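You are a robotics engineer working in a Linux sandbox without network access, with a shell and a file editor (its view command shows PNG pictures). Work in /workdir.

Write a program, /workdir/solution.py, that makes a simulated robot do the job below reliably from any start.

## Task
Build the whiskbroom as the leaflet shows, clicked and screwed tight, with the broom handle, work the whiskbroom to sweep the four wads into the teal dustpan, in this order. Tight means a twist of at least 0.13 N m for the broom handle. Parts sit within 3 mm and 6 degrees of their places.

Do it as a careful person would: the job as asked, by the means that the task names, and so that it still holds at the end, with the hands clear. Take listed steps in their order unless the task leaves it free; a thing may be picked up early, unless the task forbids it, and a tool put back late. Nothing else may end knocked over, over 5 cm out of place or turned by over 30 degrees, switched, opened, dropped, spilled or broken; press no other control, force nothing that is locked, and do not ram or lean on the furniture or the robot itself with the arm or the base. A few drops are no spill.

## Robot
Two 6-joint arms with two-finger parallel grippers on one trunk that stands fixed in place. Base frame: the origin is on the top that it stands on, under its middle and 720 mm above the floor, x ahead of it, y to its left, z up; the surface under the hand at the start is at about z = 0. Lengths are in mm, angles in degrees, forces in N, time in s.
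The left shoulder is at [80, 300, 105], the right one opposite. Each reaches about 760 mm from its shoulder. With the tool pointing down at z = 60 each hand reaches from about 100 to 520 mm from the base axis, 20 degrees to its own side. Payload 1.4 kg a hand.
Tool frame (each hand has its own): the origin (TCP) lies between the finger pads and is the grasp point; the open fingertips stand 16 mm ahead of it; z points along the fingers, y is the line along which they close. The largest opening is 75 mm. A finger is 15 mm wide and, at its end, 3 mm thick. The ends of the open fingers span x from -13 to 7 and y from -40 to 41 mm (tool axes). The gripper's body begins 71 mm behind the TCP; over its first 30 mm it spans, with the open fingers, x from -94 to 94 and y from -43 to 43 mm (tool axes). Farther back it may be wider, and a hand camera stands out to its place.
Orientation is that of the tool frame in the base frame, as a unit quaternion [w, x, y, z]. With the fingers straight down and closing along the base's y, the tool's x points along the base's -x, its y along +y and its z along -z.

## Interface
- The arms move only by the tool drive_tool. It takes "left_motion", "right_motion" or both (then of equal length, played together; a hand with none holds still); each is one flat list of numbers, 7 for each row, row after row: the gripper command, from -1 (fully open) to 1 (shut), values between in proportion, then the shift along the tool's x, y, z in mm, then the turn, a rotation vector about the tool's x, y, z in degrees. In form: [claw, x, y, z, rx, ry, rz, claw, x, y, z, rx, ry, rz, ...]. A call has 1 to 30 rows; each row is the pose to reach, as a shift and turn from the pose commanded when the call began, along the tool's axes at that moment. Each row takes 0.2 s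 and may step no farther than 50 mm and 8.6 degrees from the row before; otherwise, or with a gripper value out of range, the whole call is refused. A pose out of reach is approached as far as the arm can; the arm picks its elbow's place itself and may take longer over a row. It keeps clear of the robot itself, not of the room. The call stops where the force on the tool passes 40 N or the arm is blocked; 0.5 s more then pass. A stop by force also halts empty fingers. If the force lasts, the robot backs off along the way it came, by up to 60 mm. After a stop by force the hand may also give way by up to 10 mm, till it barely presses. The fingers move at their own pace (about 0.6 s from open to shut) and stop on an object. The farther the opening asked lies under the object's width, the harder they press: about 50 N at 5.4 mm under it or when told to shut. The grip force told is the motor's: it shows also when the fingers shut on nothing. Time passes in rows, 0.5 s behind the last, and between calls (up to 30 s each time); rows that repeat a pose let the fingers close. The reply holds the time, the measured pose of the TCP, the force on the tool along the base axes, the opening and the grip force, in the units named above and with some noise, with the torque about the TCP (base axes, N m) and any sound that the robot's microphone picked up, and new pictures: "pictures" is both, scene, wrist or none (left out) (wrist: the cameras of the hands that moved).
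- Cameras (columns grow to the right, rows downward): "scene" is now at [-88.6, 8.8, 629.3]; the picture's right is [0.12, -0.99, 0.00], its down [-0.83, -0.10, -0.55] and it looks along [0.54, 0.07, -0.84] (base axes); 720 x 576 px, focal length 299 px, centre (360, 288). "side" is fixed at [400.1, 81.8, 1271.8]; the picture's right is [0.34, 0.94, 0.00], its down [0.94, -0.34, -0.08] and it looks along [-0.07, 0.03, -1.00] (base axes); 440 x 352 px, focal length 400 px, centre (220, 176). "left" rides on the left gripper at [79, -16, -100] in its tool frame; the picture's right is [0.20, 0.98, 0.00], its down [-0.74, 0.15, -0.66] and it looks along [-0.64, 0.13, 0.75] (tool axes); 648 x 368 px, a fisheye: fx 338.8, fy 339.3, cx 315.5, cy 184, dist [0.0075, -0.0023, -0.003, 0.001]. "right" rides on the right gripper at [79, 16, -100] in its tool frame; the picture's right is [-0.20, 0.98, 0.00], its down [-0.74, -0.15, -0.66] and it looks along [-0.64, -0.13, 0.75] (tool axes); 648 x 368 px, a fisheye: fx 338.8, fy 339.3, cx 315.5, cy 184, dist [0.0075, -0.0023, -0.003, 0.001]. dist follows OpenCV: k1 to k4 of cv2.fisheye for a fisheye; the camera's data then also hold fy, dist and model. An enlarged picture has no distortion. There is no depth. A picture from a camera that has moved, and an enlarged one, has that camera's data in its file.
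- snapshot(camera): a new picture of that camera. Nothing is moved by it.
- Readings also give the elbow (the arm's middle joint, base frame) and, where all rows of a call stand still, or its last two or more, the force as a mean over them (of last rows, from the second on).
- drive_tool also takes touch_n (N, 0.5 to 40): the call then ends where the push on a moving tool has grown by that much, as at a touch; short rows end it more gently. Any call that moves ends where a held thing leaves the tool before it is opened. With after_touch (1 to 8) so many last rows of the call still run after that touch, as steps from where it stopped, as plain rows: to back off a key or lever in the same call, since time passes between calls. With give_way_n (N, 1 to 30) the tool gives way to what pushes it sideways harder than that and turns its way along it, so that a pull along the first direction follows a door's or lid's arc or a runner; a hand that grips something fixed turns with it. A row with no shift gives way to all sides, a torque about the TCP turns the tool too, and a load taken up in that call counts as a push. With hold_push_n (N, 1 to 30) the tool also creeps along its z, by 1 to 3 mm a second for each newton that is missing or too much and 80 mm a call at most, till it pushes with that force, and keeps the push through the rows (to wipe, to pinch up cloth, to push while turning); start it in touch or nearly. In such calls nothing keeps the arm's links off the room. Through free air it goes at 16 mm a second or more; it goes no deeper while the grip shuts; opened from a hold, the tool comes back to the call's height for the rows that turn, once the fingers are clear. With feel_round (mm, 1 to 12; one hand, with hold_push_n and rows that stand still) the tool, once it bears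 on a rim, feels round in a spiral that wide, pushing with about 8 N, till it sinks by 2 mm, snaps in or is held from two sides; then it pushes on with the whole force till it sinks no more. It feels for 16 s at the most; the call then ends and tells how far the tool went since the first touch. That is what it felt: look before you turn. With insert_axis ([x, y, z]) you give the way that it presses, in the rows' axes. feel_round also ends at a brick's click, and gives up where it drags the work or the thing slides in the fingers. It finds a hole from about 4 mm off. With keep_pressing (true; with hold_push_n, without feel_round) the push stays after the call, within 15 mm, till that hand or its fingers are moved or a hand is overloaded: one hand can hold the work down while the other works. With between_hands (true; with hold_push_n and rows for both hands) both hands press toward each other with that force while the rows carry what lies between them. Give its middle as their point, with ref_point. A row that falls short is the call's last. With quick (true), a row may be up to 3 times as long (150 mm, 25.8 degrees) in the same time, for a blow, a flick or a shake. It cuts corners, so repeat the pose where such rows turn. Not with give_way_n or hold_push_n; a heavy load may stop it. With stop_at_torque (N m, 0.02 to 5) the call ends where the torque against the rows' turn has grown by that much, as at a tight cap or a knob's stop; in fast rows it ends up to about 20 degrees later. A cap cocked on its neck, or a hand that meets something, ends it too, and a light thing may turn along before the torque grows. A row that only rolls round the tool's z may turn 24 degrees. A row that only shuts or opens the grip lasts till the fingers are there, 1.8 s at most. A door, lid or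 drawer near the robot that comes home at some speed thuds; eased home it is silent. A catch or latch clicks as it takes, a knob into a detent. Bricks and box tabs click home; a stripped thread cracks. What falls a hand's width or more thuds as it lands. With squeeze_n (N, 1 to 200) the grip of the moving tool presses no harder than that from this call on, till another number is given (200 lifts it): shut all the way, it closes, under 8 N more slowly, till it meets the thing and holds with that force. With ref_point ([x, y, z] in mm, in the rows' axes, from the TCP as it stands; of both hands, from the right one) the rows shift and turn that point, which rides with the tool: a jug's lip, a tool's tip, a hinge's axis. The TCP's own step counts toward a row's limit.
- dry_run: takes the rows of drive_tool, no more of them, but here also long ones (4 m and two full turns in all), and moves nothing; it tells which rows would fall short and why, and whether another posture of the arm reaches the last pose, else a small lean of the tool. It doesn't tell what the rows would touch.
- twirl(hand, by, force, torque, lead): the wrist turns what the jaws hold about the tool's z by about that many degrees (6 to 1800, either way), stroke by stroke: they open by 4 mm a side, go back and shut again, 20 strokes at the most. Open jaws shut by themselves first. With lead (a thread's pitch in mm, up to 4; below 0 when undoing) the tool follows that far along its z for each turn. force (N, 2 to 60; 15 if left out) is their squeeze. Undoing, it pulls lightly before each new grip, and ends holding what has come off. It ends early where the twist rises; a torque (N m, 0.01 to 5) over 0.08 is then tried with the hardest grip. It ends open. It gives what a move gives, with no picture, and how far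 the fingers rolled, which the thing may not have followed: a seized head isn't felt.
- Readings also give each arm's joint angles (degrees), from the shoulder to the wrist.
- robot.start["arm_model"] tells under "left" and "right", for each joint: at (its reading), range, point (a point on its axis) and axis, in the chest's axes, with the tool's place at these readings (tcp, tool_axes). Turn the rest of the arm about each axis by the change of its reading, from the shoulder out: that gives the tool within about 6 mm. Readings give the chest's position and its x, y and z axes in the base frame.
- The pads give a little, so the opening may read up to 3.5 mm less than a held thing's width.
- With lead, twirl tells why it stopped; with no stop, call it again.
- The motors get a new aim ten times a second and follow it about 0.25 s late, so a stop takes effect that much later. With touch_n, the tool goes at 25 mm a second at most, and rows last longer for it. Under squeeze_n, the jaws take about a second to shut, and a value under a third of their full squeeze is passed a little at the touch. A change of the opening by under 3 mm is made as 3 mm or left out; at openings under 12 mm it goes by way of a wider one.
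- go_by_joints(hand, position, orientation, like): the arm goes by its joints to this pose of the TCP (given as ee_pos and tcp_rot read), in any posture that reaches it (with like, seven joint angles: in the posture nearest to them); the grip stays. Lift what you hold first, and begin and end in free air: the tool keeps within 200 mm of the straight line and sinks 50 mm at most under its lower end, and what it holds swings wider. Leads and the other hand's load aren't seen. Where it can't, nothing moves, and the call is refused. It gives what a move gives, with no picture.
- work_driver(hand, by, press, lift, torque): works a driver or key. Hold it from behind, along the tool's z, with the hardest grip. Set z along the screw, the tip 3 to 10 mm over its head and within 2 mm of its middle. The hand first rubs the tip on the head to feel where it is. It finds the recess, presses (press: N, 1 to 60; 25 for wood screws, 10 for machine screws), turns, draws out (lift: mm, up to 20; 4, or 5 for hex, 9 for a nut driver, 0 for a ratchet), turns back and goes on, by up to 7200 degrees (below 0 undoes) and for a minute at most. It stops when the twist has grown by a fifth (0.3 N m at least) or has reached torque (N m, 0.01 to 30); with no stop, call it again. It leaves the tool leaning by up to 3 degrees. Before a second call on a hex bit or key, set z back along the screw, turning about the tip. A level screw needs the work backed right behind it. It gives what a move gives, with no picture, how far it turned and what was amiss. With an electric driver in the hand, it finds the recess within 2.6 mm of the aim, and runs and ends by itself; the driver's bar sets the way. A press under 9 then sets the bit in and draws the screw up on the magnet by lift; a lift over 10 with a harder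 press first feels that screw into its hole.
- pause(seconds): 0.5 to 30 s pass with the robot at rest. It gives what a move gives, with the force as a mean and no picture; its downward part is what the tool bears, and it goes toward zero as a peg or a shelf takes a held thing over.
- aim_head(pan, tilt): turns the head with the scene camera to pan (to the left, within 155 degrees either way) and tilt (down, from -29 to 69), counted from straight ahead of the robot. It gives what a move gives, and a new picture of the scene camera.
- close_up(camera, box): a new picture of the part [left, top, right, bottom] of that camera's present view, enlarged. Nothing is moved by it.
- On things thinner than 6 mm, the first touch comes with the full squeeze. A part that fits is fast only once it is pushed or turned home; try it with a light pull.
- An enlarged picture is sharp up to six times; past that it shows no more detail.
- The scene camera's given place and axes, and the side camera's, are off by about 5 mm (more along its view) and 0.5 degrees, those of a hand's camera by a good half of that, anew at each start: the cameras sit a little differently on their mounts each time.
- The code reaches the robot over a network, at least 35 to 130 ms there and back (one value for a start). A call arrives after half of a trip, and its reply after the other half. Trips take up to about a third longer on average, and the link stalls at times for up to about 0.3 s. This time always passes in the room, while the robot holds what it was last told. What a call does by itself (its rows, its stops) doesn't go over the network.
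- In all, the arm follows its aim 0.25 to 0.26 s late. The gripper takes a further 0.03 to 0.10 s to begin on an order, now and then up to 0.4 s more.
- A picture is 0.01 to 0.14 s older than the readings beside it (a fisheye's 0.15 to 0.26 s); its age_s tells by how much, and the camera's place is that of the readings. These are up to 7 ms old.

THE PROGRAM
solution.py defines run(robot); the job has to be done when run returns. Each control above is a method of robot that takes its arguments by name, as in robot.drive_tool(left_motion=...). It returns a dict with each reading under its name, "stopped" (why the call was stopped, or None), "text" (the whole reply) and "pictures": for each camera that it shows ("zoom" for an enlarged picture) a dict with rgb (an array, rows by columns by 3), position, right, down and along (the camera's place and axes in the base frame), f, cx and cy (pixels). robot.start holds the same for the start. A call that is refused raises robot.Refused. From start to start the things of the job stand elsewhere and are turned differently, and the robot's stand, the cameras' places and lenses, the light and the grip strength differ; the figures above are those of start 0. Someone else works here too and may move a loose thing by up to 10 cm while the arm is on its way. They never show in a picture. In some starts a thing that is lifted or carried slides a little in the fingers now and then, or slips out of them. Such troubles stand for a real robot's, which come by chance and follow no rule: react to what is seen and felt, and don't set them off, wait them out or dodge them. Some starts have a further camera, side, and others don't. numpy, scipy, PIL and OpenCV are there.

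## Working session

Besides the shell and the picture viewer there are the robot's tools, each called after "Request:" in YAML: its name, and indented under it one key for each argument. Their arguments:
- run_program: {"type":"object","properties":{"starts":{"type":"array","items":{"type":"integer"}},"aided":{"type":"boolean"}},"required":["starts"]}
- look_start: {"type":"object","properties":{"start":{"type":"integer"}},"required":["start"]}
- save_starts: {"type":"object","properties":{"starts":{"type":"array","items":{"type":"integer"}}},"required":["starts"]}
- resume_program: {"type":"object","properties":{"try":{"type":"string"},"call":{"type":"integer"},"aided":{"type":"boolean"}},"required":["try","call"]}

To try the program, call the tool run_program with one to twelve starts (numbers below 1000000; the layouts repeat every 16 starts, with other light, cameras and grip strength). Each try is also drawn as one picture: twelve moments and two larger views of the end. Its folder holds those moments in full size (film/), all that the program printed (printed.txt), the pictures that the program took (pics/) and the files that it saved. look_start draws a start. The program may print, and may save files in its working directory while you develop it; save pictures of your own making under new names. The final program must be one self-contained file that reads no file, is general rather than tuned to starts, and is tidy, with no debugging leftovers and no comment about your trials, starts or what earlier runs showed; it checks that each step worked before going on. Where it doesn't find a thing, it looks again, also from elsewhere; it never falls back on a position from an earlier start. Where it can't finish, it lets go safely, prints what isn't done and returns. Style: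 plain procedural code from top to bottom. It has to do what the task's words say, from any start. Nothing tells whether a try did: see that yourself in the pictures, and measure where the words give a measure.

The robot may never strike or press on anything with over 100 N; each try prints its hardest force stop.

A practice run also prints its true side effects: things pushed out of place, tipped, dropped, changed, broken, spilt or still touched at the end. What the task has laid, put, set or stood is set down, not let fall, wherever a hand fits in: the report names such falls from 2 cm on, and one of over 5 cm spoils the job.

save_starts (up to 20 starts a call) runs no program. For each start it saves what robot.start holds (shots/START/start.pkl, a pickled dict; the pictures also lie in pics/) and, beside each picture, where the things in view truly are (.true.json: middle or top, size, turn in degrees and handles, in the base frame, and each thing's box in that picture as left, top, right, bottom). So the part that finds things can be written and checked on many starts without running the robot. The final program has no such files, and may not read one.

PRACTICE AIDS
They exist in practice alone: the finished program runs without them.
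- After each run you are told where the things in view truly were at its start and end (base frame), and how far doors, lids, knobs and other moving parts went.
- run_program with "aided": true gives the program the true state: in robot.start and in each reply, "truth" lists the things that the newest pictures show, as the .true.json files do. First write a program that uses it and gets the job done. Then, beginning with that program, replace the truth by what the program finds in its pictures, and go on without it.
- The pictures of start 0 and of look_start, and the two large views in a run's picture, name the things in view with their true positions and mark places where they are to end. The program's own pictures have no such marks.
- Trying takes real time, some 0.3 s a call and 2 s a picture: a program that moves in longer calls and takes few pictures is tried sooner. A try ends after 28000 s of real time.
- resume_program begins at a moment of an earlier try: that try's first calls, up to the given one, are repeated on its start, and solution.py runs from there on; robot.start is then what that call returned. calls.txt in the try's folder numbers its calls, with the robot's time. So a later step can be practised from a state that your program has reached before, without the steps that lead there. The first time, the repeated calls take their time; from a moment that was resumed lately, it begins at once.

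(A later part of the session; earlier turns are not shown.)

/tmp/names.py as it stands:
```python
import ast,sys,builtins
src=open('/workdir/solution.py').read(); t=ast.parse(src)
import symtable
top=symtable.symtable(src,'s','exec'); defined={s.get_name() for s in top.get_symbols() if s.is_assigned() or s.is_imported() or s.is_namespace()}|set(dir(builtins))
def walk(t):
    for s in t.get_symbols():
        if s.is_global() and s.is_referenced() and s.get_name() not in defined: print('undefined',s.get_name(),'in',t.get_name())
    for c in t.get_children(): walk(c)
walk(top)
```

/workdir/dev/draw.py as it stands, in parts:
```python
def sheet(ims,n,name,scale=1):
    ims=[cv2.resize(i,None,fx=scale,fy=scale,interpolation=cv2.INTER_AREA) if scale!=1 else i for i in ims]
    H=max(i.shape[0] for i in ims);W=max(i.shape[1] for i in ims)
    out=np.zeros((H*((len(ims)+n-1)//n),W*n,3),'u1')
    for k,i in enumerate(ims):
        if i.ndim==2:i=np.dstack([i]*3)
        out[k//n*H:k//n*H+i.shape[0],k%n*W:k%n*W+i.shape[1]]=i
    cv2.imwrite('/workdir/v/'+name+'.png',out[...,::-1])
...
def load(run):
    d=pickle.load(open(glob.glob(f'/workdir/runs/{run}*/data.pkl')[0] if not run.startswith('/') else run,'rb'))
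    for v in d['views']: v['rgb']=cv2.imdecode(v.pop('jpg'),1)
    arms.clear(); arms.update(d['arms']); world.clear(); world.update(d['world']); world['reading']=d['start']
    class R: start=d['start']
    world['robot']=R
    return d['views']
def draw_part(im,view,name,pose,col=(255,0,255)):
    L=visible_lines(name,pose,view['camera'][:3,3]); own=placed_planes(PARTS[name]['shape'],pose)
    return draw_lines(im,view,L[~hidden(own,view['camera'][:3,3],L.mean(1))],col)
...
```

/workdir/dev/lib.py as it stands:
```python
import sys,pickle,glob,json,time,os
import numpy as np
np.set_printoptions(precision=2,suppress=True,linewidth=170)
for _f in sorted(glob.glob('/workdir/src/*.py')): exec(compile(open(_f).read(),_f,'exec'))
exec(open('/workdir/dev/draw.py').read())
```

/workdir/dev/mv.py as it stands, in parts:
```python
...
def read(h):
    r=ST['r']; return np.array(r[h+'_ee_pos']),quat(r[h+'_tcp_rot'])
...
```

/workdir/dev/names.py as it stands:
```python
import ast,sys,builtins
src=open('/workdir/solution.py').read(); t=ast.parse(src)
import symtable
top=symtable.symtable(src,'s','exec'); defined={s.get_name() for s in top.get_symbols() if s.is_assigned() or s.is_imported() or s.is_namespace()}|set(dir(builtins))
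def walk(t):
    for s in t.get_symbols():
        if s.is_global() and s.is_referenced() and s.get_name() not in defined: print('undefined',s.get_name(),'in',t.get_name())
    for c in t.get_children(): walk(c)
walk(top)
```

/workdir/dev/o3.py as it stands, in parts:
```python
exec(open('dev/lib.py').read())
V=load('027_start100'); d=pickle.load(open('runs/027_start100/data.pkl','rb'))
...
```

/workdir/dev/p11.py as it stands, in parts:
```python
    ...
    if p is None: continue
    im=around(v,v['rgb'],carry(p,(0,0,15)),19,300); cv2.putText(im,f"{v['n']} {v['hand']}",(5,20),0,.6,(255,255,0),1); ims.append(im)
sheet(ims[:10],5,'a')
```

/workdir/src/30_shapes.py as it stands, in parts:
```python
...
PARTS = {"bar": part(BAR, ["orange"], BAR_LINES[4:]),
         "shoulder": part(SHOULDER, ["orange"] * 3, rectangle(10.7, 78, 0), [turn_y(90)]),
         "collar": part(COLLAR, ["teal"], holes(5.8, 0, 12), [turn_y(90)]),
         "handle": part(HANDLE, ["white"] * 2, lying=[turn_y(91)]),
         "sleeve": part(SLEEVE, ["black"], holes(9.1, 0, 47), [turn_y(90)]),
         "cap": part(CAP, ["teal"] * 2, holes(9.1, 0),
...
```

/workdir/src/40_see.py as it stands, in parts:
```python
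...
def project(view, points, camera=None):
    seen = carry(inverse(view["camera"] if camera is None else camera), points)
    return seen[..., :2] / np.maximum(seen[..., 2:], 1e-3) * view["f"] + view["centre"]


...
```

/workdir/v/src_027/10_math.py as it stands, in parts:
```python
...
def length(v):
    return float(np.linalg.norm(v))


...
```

```bash
cd /workdir; ./lg 032 40 220 | tail -n +7; python - <<'EOF'
import cv2
a=cv2.imread('/workdir/runs/032_start100/film.png'); b=cv2.imread('/workdir/v/b.png')
import numpy as np
a=a[600:,60:580]; b=cv2.resize(b,None,fx=400/b.shape[0],fy=400/b.shape[0]); cv2.imwrite('/workdir/v/a.png',np.hstack([a,b]))
EOF
```

```text
[546 t=984] plan_stroke [(([-150., 472., 4.]), -17), (([-25., 414., 4.]), -7), (([121., 404., 14.]), -3)]
[550 t=995] check_hold [0.3 -0.8 -0.5 -0.1 -0.2 -0.2] at [-158.2 476.6 42.9] share 0.76 [-1.0]
[559 t=1022] best_pose dustpan (([183.7, 401.5, 0.2]), 'tilt', 0, 'yaw', 177, (0.66))
[559 t=1022] survey_wads right (True, [([-2., -3.]), ([-2., -2.]), ([-2., 3.]), ([-3., -6.]), ([-1., 1.])], (([47.-25.j, 48.+10.j, 180.-96.j, 47.-62.j]), ([0. , 0. , 1.76, 0. ]), ([184., 402.]), 177))
[559 t=1022] plan_stroke [(([-7., 563., 5.]), -27), (([35., 421., 7.]), -14), (([122., 405., 14.]), -3)]
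[562 t=1032] check_hold [0.1 -0.1 -0.1 -0. -0.1 -0. ] at [-14.9 571. 44.9] share 0.74 [-1.0]
[569 t=1051] survey_wads right (True, [([-2., -2.]), ([-2., -3.]), ([-3., -8.]), ([-31., -3.]), ([-1., 2.])], (([45.-25.j, 47. +9.j, 46.-60.j, 18.-60.j]), ([0., 0., 0., 0.]), ([184., 401.]), 177))
[574 t=1069] check_hold [-0.1 -0.1 0. -0.1 -0. -0. ] at [-217.2 -132.2 38.5] share 0.62 [-1.0]
[578 t=1075] set_down left 
[578 t=1075] put_aside left None
[587 t=1086] survey_wads left (True, [([-3., 3.]), ([-3., 1.]), ([-2., 0.]), ([-4., 1.]), ([-1., 1.])], (([44.-20.j, 46.+13.j, 47.-51.j, 19.-58.j]), ([0., 0., 0., 0.]), ([184., 401.]), 177))
[587 t=1086] ALL DONE
[588 t=1088] get_clear left None
[590 t=1094] get_clear right None
```

View /workdir/v/a.png

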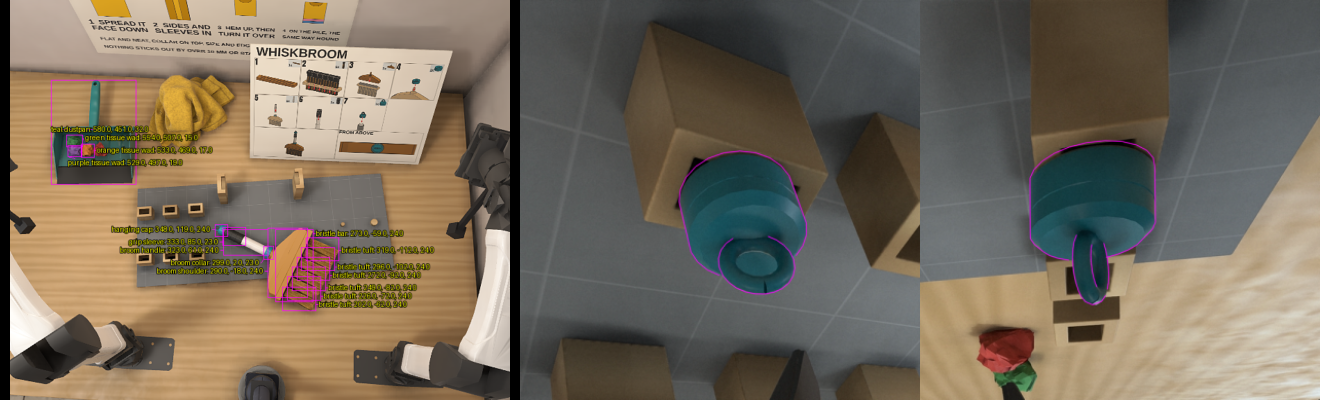

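```bash
cd /workdir; ./mk e10; python dev/names.py
```

```text
(no output)
```

Request:
run_program:
  starts: [112,115,121,122,125,123]
  aided: true

```text
start 112: the program ran to its end; ended at 493 s after 312 calls; force stops 0; side effects: none; picture: runs/033_start112/film.png
truly, at the start (base frame, mm): bristle bar middle [395.0, 41.0, 95.0], turned -92.0 degrees; broom collar middle [467.0, -158.0, 6.0], turned -95.0 degrees; grip sleeve middle [232.0, -142.0, 33.0], turned 127.0 degrees; bristle tuft middle [362.0, 317.0, 58.0], turned -92.0 degrees; bristle tuft middle [361.0, 257.0, 58.0], turned -92.0 degrees; bristle tuft middle [359.0, 197.0, 58.0], turned -92.0 degrees; bristle tuft middle [252.0, 320.0, 58.0], turned -92.0 degrees; bristle tuft middle [251.0, 260.0, 58.0], turned -92.0 degrees; bristle tuft middle [249.0, 200.0, 58.0], turned -92.0 degrees; broom shoulder middle [374.0, -171.0, 47.0], turned -92.0 degrees; broom handle middle [294.0, -146.0, 67.0], turned -92.0 degrees; hanging cap middle [268.0, -225.0, 22.0], turned 65.0 degrees; teal dustpan middle [491.0, 615.0, 32.0], turned -93.0 degrees; orange tissue wad middle [304.0, 438.0, 13.0], turned 167.0 degrees; small yellow t-shirt middle [606.0, 229.0, 32.0], its own corners (two of the hem, then the upper outer ends) [[527.0, 225.0, 1.0], [599.0, 233.0, 1.0], [655.0, 131.0, 1.0], [551.0, 306.0, 1.0]], the middle of its top edge [690.0, 206.0, 5.0], 21% lying open; whiskbroom leaflet middle [601.0, -145.0, 133.0], turned -88.0 degrees
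truly, at the end (base frame, mm): bristle bar middle [394.0, 42.0, 95.0], turned -91.0 degrees; broom collar middle [467.0, -158.0, 6.0], turned -95.0 degrees; grip sleeve middle [232.0, -142.0, 33.0], turned 127.0 degrees; bristle tuft middle [393.0, -22.0, 65.0], turned -92.0 degrees; bristle tuft middle [393.0, 3.0, 65.0], turned -91.0 degrees; bristle tuft middle [394.0, 29.0, 65.0], turned -92.0 degrees; bristle tuft middle [252.0, 321.0, 58.0], turned -91.0 degrees; bristle tuft middle [395.0, 80.0, 65.0], turned -91.0 degrees; bristle tuft middle [395.0, 54.0, 65.0], turned -91.0 degrees; broom shoulder middle [374.0, -171.0, 47.0], turned -92.0 degrees; broom handle middle [294.0, -146.0, 67.0], turned -92.0 degrees; hanging cap middle [268.0, -225.0, 22.0], turned 65.0 degrees; teal dustpan middle [491.0, 615.0, 32.0], turned -93.0 degrees; purple tissue wad middle [323.0, 533.0, 14.0], turned -7.0 degrees; orange tissue wad middle [304.0, 438.0, 13.0], turned 167.0 degrees; green tissue wad middle [241.0, 523.0, 13.0], turned 1.0 degrees

start 115: the program ran to its end; ended at 383 s after 242 calls; force stops 0; side effects: hb tuft3 is still touched; picture: runs/033_start115/film.png
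truly, at the start (base frame, mm): bristle bar middle [432.0, 39.0, 95.0], turned -91.0 degrees; broom collar middle [286.0, -171.0, 15.0], turned -57.0 degrees; grip sleeve middle [365.0, -240.0, 33.0], turned 150.0 degrees; bristle tuft middle [397.0, 314.0, 58.0], turned -91.0 degrees; bristle tuft middle [396.0, 254.0, 58.0], turned -91.0 degrees; bristle tuft middle [395.0, 194.0, 58.0], turned -91.0 degrees; bristle tuft middle [288.0, 317.0, 58.0], turned -91.0 degrees; bristle tuft middle [286.0, 257.0, 58.0], turned -91.0 degrees; bristle tuft middle [285.0, 197.0, 58.0], turned -91.0 degrees; broom shoulder middle [435.0, -205.0, 23.0], turned 94.0 degrees; broom handle middle [333.0, -149.0, 67.0], turned -91.0 degrees; hanging cap middle [276.0, -287.0, 9.0], turned -160.0 degrees; teal dustpan middle [557.0, 549.0, 32.0], turned 97.0 degrees; orange tissue wad middle [364.0, 452.0, 13.0], turned 167.0 degrees; red tissue wad middle [288.0, 438.0, 13.0], turned 27.0 degrees; green tissue wad middle [295.0, 512.0, 13.0], turned 8.0 degrees
truly, at the end (base frame, mm): bristle bar middle [432.0, 38.0, 95.0], turned -91.0 degrees; broom collar middle [286.0, -171.0, 15.0], turned -57.0 degrees; grip sleeve middle [365.0, -240.0, 33.0], turned 150.0 degrees; bristle tuft middle [398.0, 314.0, 58.0], turned -91.0 degrees; bristle tuft middle [396.0, 254.0, 58.0], turned -91.0 degrees; bristle tuft middle [425.0, 25.0, 176.0], turned -97.0 degrees; bristle tuft middle [288.0, 317.0, 58.0], turned -91.0 degrees; bristle tuft middle [286.0, 257.0, 58.0], turned -91.0 degrees; bristle tuft middle [433.0, 51.0, 65.0], turned -91.0 degrees; broom shoulder middle [435.0, -205.0, 23.0], turned 94.0 degrees; broom handle middle [333.0, -149.0, 67.0], turned -91.0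 degrees; hanging cap middle [276.0, -287.0, 9.0], turned -160.0 degrees; teal dustpan middle [557.0, 549.0, 32.0], turned 97.0 degrees; grey project board middle [342.0, 40.0, 49.0], turned -91.0 degrees; whiskbroom leaflet middle [611.0, -109.0, 133.0], turned -93.0 degrees; small yellow t-shirt middle [656.0, 229.0, 32.0], its own corners (two of the hem, then the upper outer ends) [[577.0, 225.0, 1.0], [649.0, 233.0, 1.0], [705.0, 131.0, 1.0], [601.0, 306.0, 1.0]], the middle of its top edge [740.0, 206.0, 5.0], 21% lying open

start 121: the simulator could not run this start; take another

start 122: the program ran to its end; ended at 1468 s after 788 calls; force stops 0; side effects: none; picture: runs/033_start122/film.png
truly, at the start (base frame, mm): bristle bar middle [408.0, 56.0, 95.0], turned -89.0 degrees; broom collar middle [390.0, -324.0, 6.0], turned -37.0 degrees; grip sleeve middle [465.0, -206.0, 12.0], turned 91.0 degrees; bristle tuft middle [365.0, 331.0, 58.0], turned -89.0 degrees; bristle tuft middle [366.0, 271.0, 58.0], turned -89.0 degrees; bristle tuft middle [366.0, 211.0, 58.0], turned -89.0 degrees; bristle tuft middle [255.0, 330.0, 58.0], turned -89.0 degrees; bristle tuft middle [256.0, 270.0, 58.0], turned -89.0 degrees; bristle tuft middle [256.0, 210.0, 58.0], turned -89.0 degrees; broom shoulder middle [251.0, -133.0, 23.0], turned -96.0 degrees; broom handle middle [315.0, -135.0, 67.0], turned -89.0 degrees; hanging cap middle [338.0, -350.0, 13.0], turned -75.0 degrees; teal dustpan middle [518.0, 510.0, 32.0], turned 166.0 degrees; orange tissue wad middle [327.0, 423.0, 13.0], turned 163.0 degrees; small yellow t-shirt middle [606.0, 229.0, 32.0], its own corners (two of the hem, then the upper outer ends) [[527.0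, 225.0, 1.0], [599.0, 233.0, 1.0], [655.0, 131.0, 1.0], [551.0, 306.0, 1.0]], the middle of its top edge [690.0, 206.0, 5.0], 21% lying open; red tissue wad middle [235.0, 442.0, 13.0], turned -29.0 degrees
truly, at the end (base frame, mm): bristle bar middle [220.0, 44.0, 24.0], turned 91.0 degrees; broom collar middle [286.0, 44.0, 23.0], turned -86.0 degrees; grip sleeve middle [376.0, 46.0, 22.0], turned -89.0 degrees; bristle tuft middle [189.0, 107.0, 25.0], turned 91.0 degrees; bristle tuft middle [189.0, 82.0, 25.0], turned 91.0 degrees; bristle tuft middle [190.0, 56.0, 25.0], turned 91.0 degrees; bristle tuft middle [191.0, -20.0, 25.0], turned 91.0 degrees; bristle tuft middle [190.0, 5.0, 25.0], turned 91.0 degrees; bristle tuft middle [190.0, 31.0, 25.0], turned 91.0 degrees; broom shoulder middle [264.0, 45.0, 24.0], turned -89.0 degrees; broom handle middle [350.0, 46.0, 22.0], turned -90.0 degrees; hanging cap middle [414.0, 46.0, 21.0], turned 91.0 degrees; teal dustpan middle [518.0, 510.0, 32.0], turned 166.0 degrees; red tissue wad middle [474.0, 507.0, 17.0], turned -95.0 degrees; green tissue wad middle [471.0, 475.0, 15.0], turned -158.0 degrees; orange tissue wad middle [485.0, 539.0, 17.0], turned 137.0 degrees

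start 125: the simulator could not run this start; take another

start 123: the simulator could not run this start; take another
```

```bash
cd /workdir; ls runs | grep 033; ls runs/033_start121 runs/033_start125 runs/033_start123; free -m; ./lg 033_start112 400 200 | grep -v "settle\|check_hold" | tail -50
```

```text
033_start112
033_start115
033_start121
033_start122
033_start123
033_start125
runs/033_start121:
ck_collar.pkl
ck_ready.pkl
ck_shoulder.pkl
ck_tuft1.pkl
ck_tuft2.pkl
ck_tuft3.pkl
ck_tuft4.pkl
ck_tuft5.pkl
ck_tuft6.pkl
log.txt
pics
printed.txt
solution.py

runs/033_start123:
ck_collar.pkl
ck_ready.pkl
ck_shoulder.pkl
ck_tuft1.pkl
ck_tuft2.pkl
ck_tuft3.pkl
ck_tuft4.pkl
ck_tuft5.pkl
ck_tuft6.pkl
log.txt
pics
printed.txt
solution.py

runs/033_start125:
ck_ready.pkl
ck_tuft1.pkl
ck_tuft2.pkl
ck_tuft3.pkl
ck_tuft4.pkl
ck_tuft5.pkl
ck_tuft6.pkl
log.txt
pics
printed.txt
solution.py
               total        used        free      shared  buff/cache   available
Mem:            3984         331        3567          13         311        3653
Swap:              0           0           0
[141 t=234] take left tuft 2 [23.7, 75.0]
[170 t=276] HEARD snap
[170 t=276] push left True
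[172 t=279] CHECKPOINT tuft 2
[172 t=279] plan_move left tuft 5 ('h0 l42 lo', (24.4), ([-0., -38., 35.]), True)
[172 t=279] plan_move left tuft 5 ('h0 l42 lo', (24.4), ([-0., -38., 35.]), True)
[180 t=290] take left tuft 5 [23.7, 75.0]
[202 t=321] HEARD snap
[202 t=321] push left True
[204 t=323] CHECKPOINT tuft 5
[204 t=323] plan_move left tuft 6 ('h0 l42 lo', (24.4), ([-0., -64., 35.]), True)
[204 t=323] plan_move left tuft 6 ('h0 l42 lo', (24.4), ([-0., -64., 35.]), True)
[212 t=335] take left tuft 6 [23.7, 75.0]
[243 t=381] HEARD snap
[243 t=381] push left True
[245 t=383] CHECKPOINT tuft 6
[245 t=383] plan_move left tuft 3 ('h90 l30 hi', (18.0), ([0., 64., 35.]), True)
[245 t=383] plan_move left tuft 3 ('h90 l39 hi', (11.6), ([-83., -64., 22.]), False)
[255 t=398] PRINT the fingers missed the tuft 3: they shut to 16.2 mm
[257 t=400] get_clear left None
[258 t=401] get_clear right None
[259 t=405] plan_move left tuft 3 ('h90 l30 hi', (18.0), ([0., 64., 35.]), True)
[267 t=417] best_pose tuft 3 (([-150.6, 275.7, 9.3]), 'tilt', 0, 'yaw', 1, (0.64))
[267 t=417] PRINT the left hand found no way to take the tuft 3
[268 t=421] get_clear left None
[269 t=422] get_clear right None
[269 t=422] plan_move left tuft 3 ('h91 l39 hi', (11.6), ([-83., -65., 22.]), False)
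[277 t=435] best_pose tuft 3 (([-150.7, 275.6, 9.5]), 'tilt', 0, 'yaw', 1, (0.58))
[277 t=435] PRINT the left hand found no way to take the tuft 3
[278 t=438] get_clear left None
[279 t=440] get_clear right None
[279 t=440] plan_move left tuft 3 ('h91 l39 hi', (11.6), ([-83., -65., 21.]), False)
[287 t=450] best_pose tuft 3 (([-150.3, 275.9, 7.6]), 'tilt', 0, 'yaw', 1, (0.6))
[287 t=450] PRINT the left hand found no way to take the tuft 3
[288 t=453] get_clear left None
[289 t=454] get_clear right None
[289 t=454] plan_move left tuft 3 ('h91 l39 hi', (11.6), ([-83., -65., 22.]), False)
[297 t=465] best_pose tuft 3 (([-150.2, 275.7, 9.7]), 'tilt', 0, 'yaw', 0, (0.6))
[297 t=465] PRINT the left hand found no way to take the tuft 3
[298 t=468] get_clear left None
[299 t=469] get_clear right None
[299 t=469] plan_move left tuft 3 ('h90 l39 hi', (11.6), ([-83., -65., 22.]), False)
[307 t=482] best_pose tuft 3 (([-151.1, 275.1, 9.3]), 'tilt', 0, 'yaw', -176, (0.61))
[307 t=482] PRINT the left hand found no way to take the tuft 3
[308 t=485] get_clear left None
[309 t=486] get_clear right None
[310 t=490] PRINT neither hand found a way to take the tuft 3
[310 t=490] GAVE UP giving up after seven attempts
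[311 t=492] get_clear left None
[312 t=493] get_clear right None
```

```bash
cd /workdir; ./lg 033_start115 400 200 | tail -70
```

```text
[75 t=146] settle 4 [-0.2 0.1 -0. ] [0. -0.1 0. ]
[77 t=146] check_hold [2.2 0.2 -1.1 0.1 0.2 -0.1] at [1.1 12.9 115.5] share 0.65 [0.67, 0.86]
[80 t=149] check_hold [0.1 0. -0.1 -0.1 0. 0. ] at [0.5 12.8 94.5] share 0.56 [0.8, 0.81]
[88 t=163] settle 2 [-0.8 -0.5 -0.4] [0.1 0.1 -0. ]
[89 t=166] HEARD snap
[89 t=166] push left True
[91 t=169] CHECKPOINT tuft 1
[91 t=169] plan_move left tuft 4 ('h0 l39 lo', (24.4), ([0., -13., 35.]), True)
[91 t=169] plan_move left tuft 4 ('h0 l39 lo', (24.4), ([0., -13., 35.]), True)
[98 t=178] settle 2 [0.6 -0.4 0.5] [0.1 -0.1 0.1]
[99 t=179] take left tuft 4 [23.6, 75.0]
[104 t=188] check_hold [0.7 -0.3 -0.4 -0.3 0.1 1.2] at [1.6 -15.1 126.3] share 0.66 [0.74, 0.8]
[108 t=196] settle 3 [-0.4 0. -0.3] [-0.2 0.2 0.2]
[110 t=196] check_hold [-1. -0.2 0.4 -0. 0.2 0.1] at [-2.1 -13.2 116.7] share 0.62 [0.75, 0.81]
[114 t=205] settle 4 [-0.1 -0.5 3. ] [-0.1 -0. 0.1]
[116 t=205] check_hold [-2.2 -0.3 1. 0. -0.1 0.1] at [-2.1 -13.9 121.1] share 0.73 [0.61, 0.78]
[117 t=208] settle 1 [0.3 -0.1 0.8] [0. 0.1 -0.2]
[119 t=208] check_hold [0.1 0.1 -0.1 -0. 0.2 0.4] at [0.3 -12.3 117.4] share 0.55 [0.66, 0.77]
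[122 t=211] check_hold [1.4 0.2 -0.8 0. -0. 0.2] at [1.3 -11.8 101.3] share 0.61 [0.66, 0.83]
[127 t=223] settle 4 [-0.5 1.3 -1. ] [0.2 0.2 0.2]
[129 t=223] check_hold [-0.9 -0.1 0.7 0.1 -0.3 0.3] at [-2.4 -12.2 115.3] share 0.72 [0.66, 0.88]
[130 t=226] settle 1 [0.2 -0.1 -0.5] [-0.1 0. 0.2]
[132 t=226] check_hold [-0.5 -0.1 0.2 -0. 0.2 0.4] at [-0.3 -12.7 116.7] share 0.60 [0.65, 0.78]
[135 t=229] check_hold [-0.4 -0. -0.8 -0.1 1.2 0.2] at [0.1 -11.7 101.3] share 0.56 [0.7, 0.79]
[140 t=241] settle 4 [0.5 0.1 0. ] [0. 0. 0.1]
[142 t=241] check_hold [0.6 0.1 -0.5 -0.1 0.8 0.2] at [0.4 -12.3 114.3] share 0.53 [0.64, 0.84]
[145 t=244] check_hold [-1. -0.2 0.1 -0.3 -0.1 0.2] at [-0.3 -13.8 100.9] share 0.58 [0.8, 0.87]
[150 t=256] settle 4 [0.3 0.4 -0.3] [0.1 -0.2 -0.2]
[152 t=256] check_hold [11.2 0.5 -3.6 0.5 -0.9 0.2] at [10.7 -11.9 111.4] share 0.64 [0.72, 0.88]
[152 t=256] PRINT the tuft 4 did not go on
[154 t=260] get_clear left None
[155 t=261] get_clear right None
[163 t=269] check_hold [-2.9 -0.3 1.7 -0.2 -1. 0.5] at [1.5 -11.2 126.7] share 0.60 [0.74, 0.79]
[168 t=279] settle 4 [-1.3 -0.3 0.6] [-0. 0.2 -0.2]
[170 t=279] check_hold [0.9 0.1 -0.5 0.1 0.4 0.1] at [-0.7 -13.5 116.3] share 0.71 [0.62, 0.82]
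[173 t=283] check_hold [0.9 0.1 -0.2 -0.1 -0.5 0.5] at [0.2 -12.8 98.6] share 0.59 [0.81, 0.8]
[178 t=295] settle 4 [0.2 -0.1 -0.7] [0.1 0.1 0. ]
[180 t=295] check_hold [-0.1 0.2 -0.1 0.2 0.1 -0.1] at [-0.4 -13.4 115. ] share 0.72 [0.66, 0.89]
[183 t=298] check_hold [-0.3 -0.1 0.1 -0.1 -0.1 -0.2] at [0.3 -12.6 98.6] share 0.62 [0.72, 0.79]
[188 t=310] settle 4 [-0.1 -1.8 0.8] [-0.4 0. -0.1]
[190 t=310] check_hold [-0.1 0.1 -0.1 0.3 0.5 -0.5] at [-0.5 -14.8 116.8] share 0.63 [0.66, 0.77]
[194 t=320] settle 4 [0.3 0.3 -0.4] [-0.1 -0.2 0.1]
[196 t=320] check_hold [-1.1 0.1 -0.1 -0. 1.1 0.5] at [-0.8 -12.7 116.3] share 0.69 [0.69, 0.79]
[199 t=323] check_hold [1.1 -0.1 -0.4 -0.2 -0.5 -0. ] at [1. -11.7 98.7] share 0.57 [0.65, 0.77]
[202 t=330] settle 2 [0.3 0.2 -0.6] [-0. 0.1 -0.3]
[204 t=330] check_hold [0.3 0.1 -0.3 0. 0.4 0. ] at [-0.3 -12.9 114.6] share 0.67 [0.69, 0.86]
[207 t=334] check_hold [0.4 -0. 0.1 -0.2 -0.6 0.4] at [0.3 -12. 98. ] share 0.56 [0.68, 0.82]
[212 t=346] settle 4 [1.5 -1. -0.4] [-0.2 0.1 0.1]
[214 t=346] check_hold [-0.1 -0. 0.3 0.1 -0.5 -0.4] at [0.5 -14. 115.6] share 0.67 [0.82, 0.84]
[217 t=350] check_hold [-0.1 -0.2 0.4 -0.2 -0.6 0.6] at [0.9 -12.9 98.7] share 0.63 [0.7, 0.82]
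[220 t=357] settle 2 [-0.1 0.2 -0.3] [-0.1 0.3 -0.3]
[222 t=357] check_hold [0.4 0.4 -0.1 0.3 0.1 0.4] at [0. -11.7 115.8] share 0.61 [0.7, 0.77]
[225 t=361] check_hold [0.3 -0.1 -0.3 -0.1 0. 0.2] at [0.5 -11.5 98.3] share 0.62 [0.7, 0.87]
[226 t=363] PRINT the tuft 4 did not go on
[228 t=365] get_clear left None
[228 t=365] PRINT no place was found to put the tuft 4 down
[230 t=367] get_clear left None
[230 t=367] PRINT no place was found to put the tuft 4 down
[232 t=369] get_clear left None
[232 t=369] PRINT no place was found to put the tuft 4 down
[234 t=371] get_clear left None
[234 t=371] PRINT no place was found to put the tuft 4 down
[236 t=373] get_clear left None
[236 t=373] PRINT no place was found to put the tuft 4 down
[236 t=373] GAVE UP giving up after seven attempts
[238 t=375] get_clear left None
[238 t=375] PRINT no place was found to put the tuft 4 down
[240 t=377] get_clear left None
[240 t=377] PRINT no place was found to put the tuft 4 down
[241 t=378] get_clear right None
```

```bash
cd /workdir; dmesg 2>/dev/null | tail -3; cat > dev/sz.py <<'EOF'
# sz RUN x,y,z radius n1,n2,... [size] [cols]: zoomed views raw+overlay
exec(open('dev/lib.py').read())
V=load(sys.argv[1]); p=np.array(eval(sys.argv[2]),float); r=float(sys.argv[3]); ns=eval('['+sys.argv[4]+']'); S=int(sys.argv[5]) if len(sys.argv)>5 else 300; ims=[]
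for v in V:
    if v['n'] in ns:
        im=v['rgb'].copy(); k=S/2/(r*v['f']/length(p-v['camera'][:3,3])); c=project(v,p)
        a=cv2.warpAffine(im,np.array([[k,0,S/2-k*(c[0]-.5)-.5],[0,k,S/2-k*(c[1]-.5)-.5]]),(S,S),flags=cv2.INTER_CUBIC)
        w=dict(v,f=v['f']*k,centre=(v['centre']-c)*k+S/2); b=a.copy()
        for n,q in v['things'].items():
            if n in PARTS: draw_part(b,w,n,q,(0,255,0))
        if 'held' in v: draw_part(b,w,*v['held'])
        cv2.putText(a,f"{v['n']} {v['hand']}",(5,20),0,.6,(255,255,0),2); ims+=[a]+([] if 'raw' in sys.argv else [b])
sheet(ims,int(sys.argv[6]) if len(sys.argv)>6 else 4,'a')
EOF
python dev/sz.py 033_start115 0,-10,105 32 172,173,182,183,224,225 380
```

```text
(no output)
```

View /workdir/v/a.png

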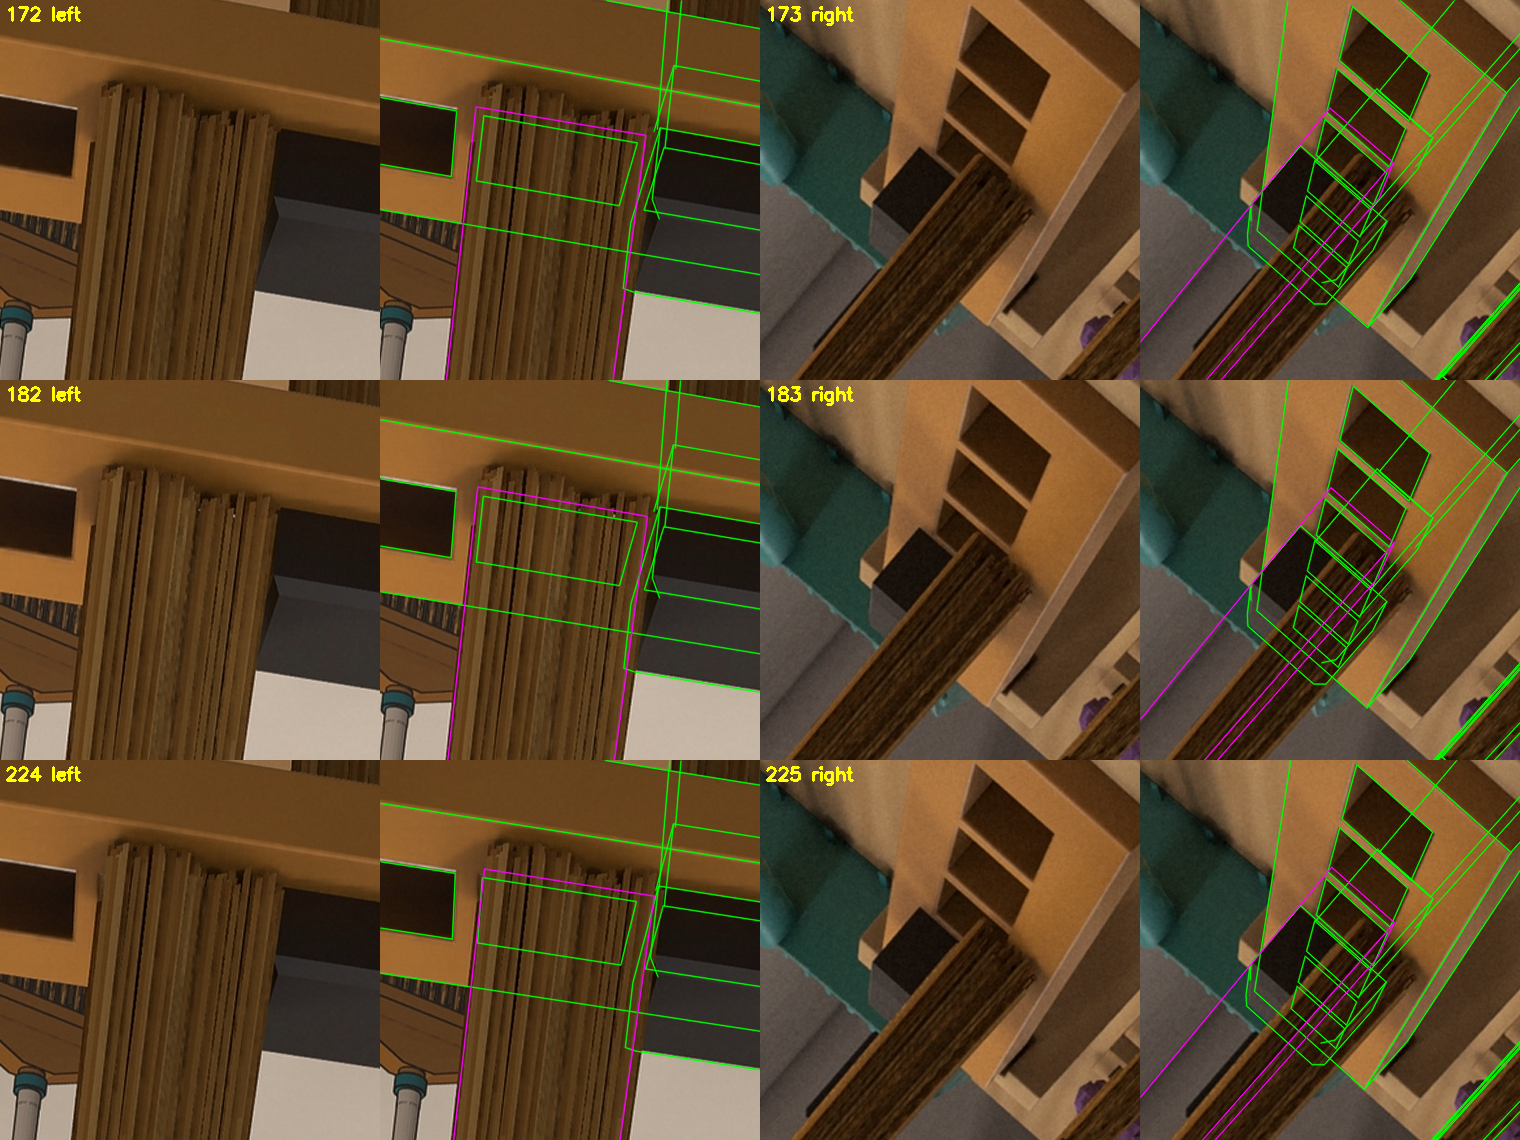

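```bash
cd /workdir; python dev/sz.py 033_start115 0,-12,150 75 103,104,110,116,119,122,142,152 380
```

```text
(no output)
```

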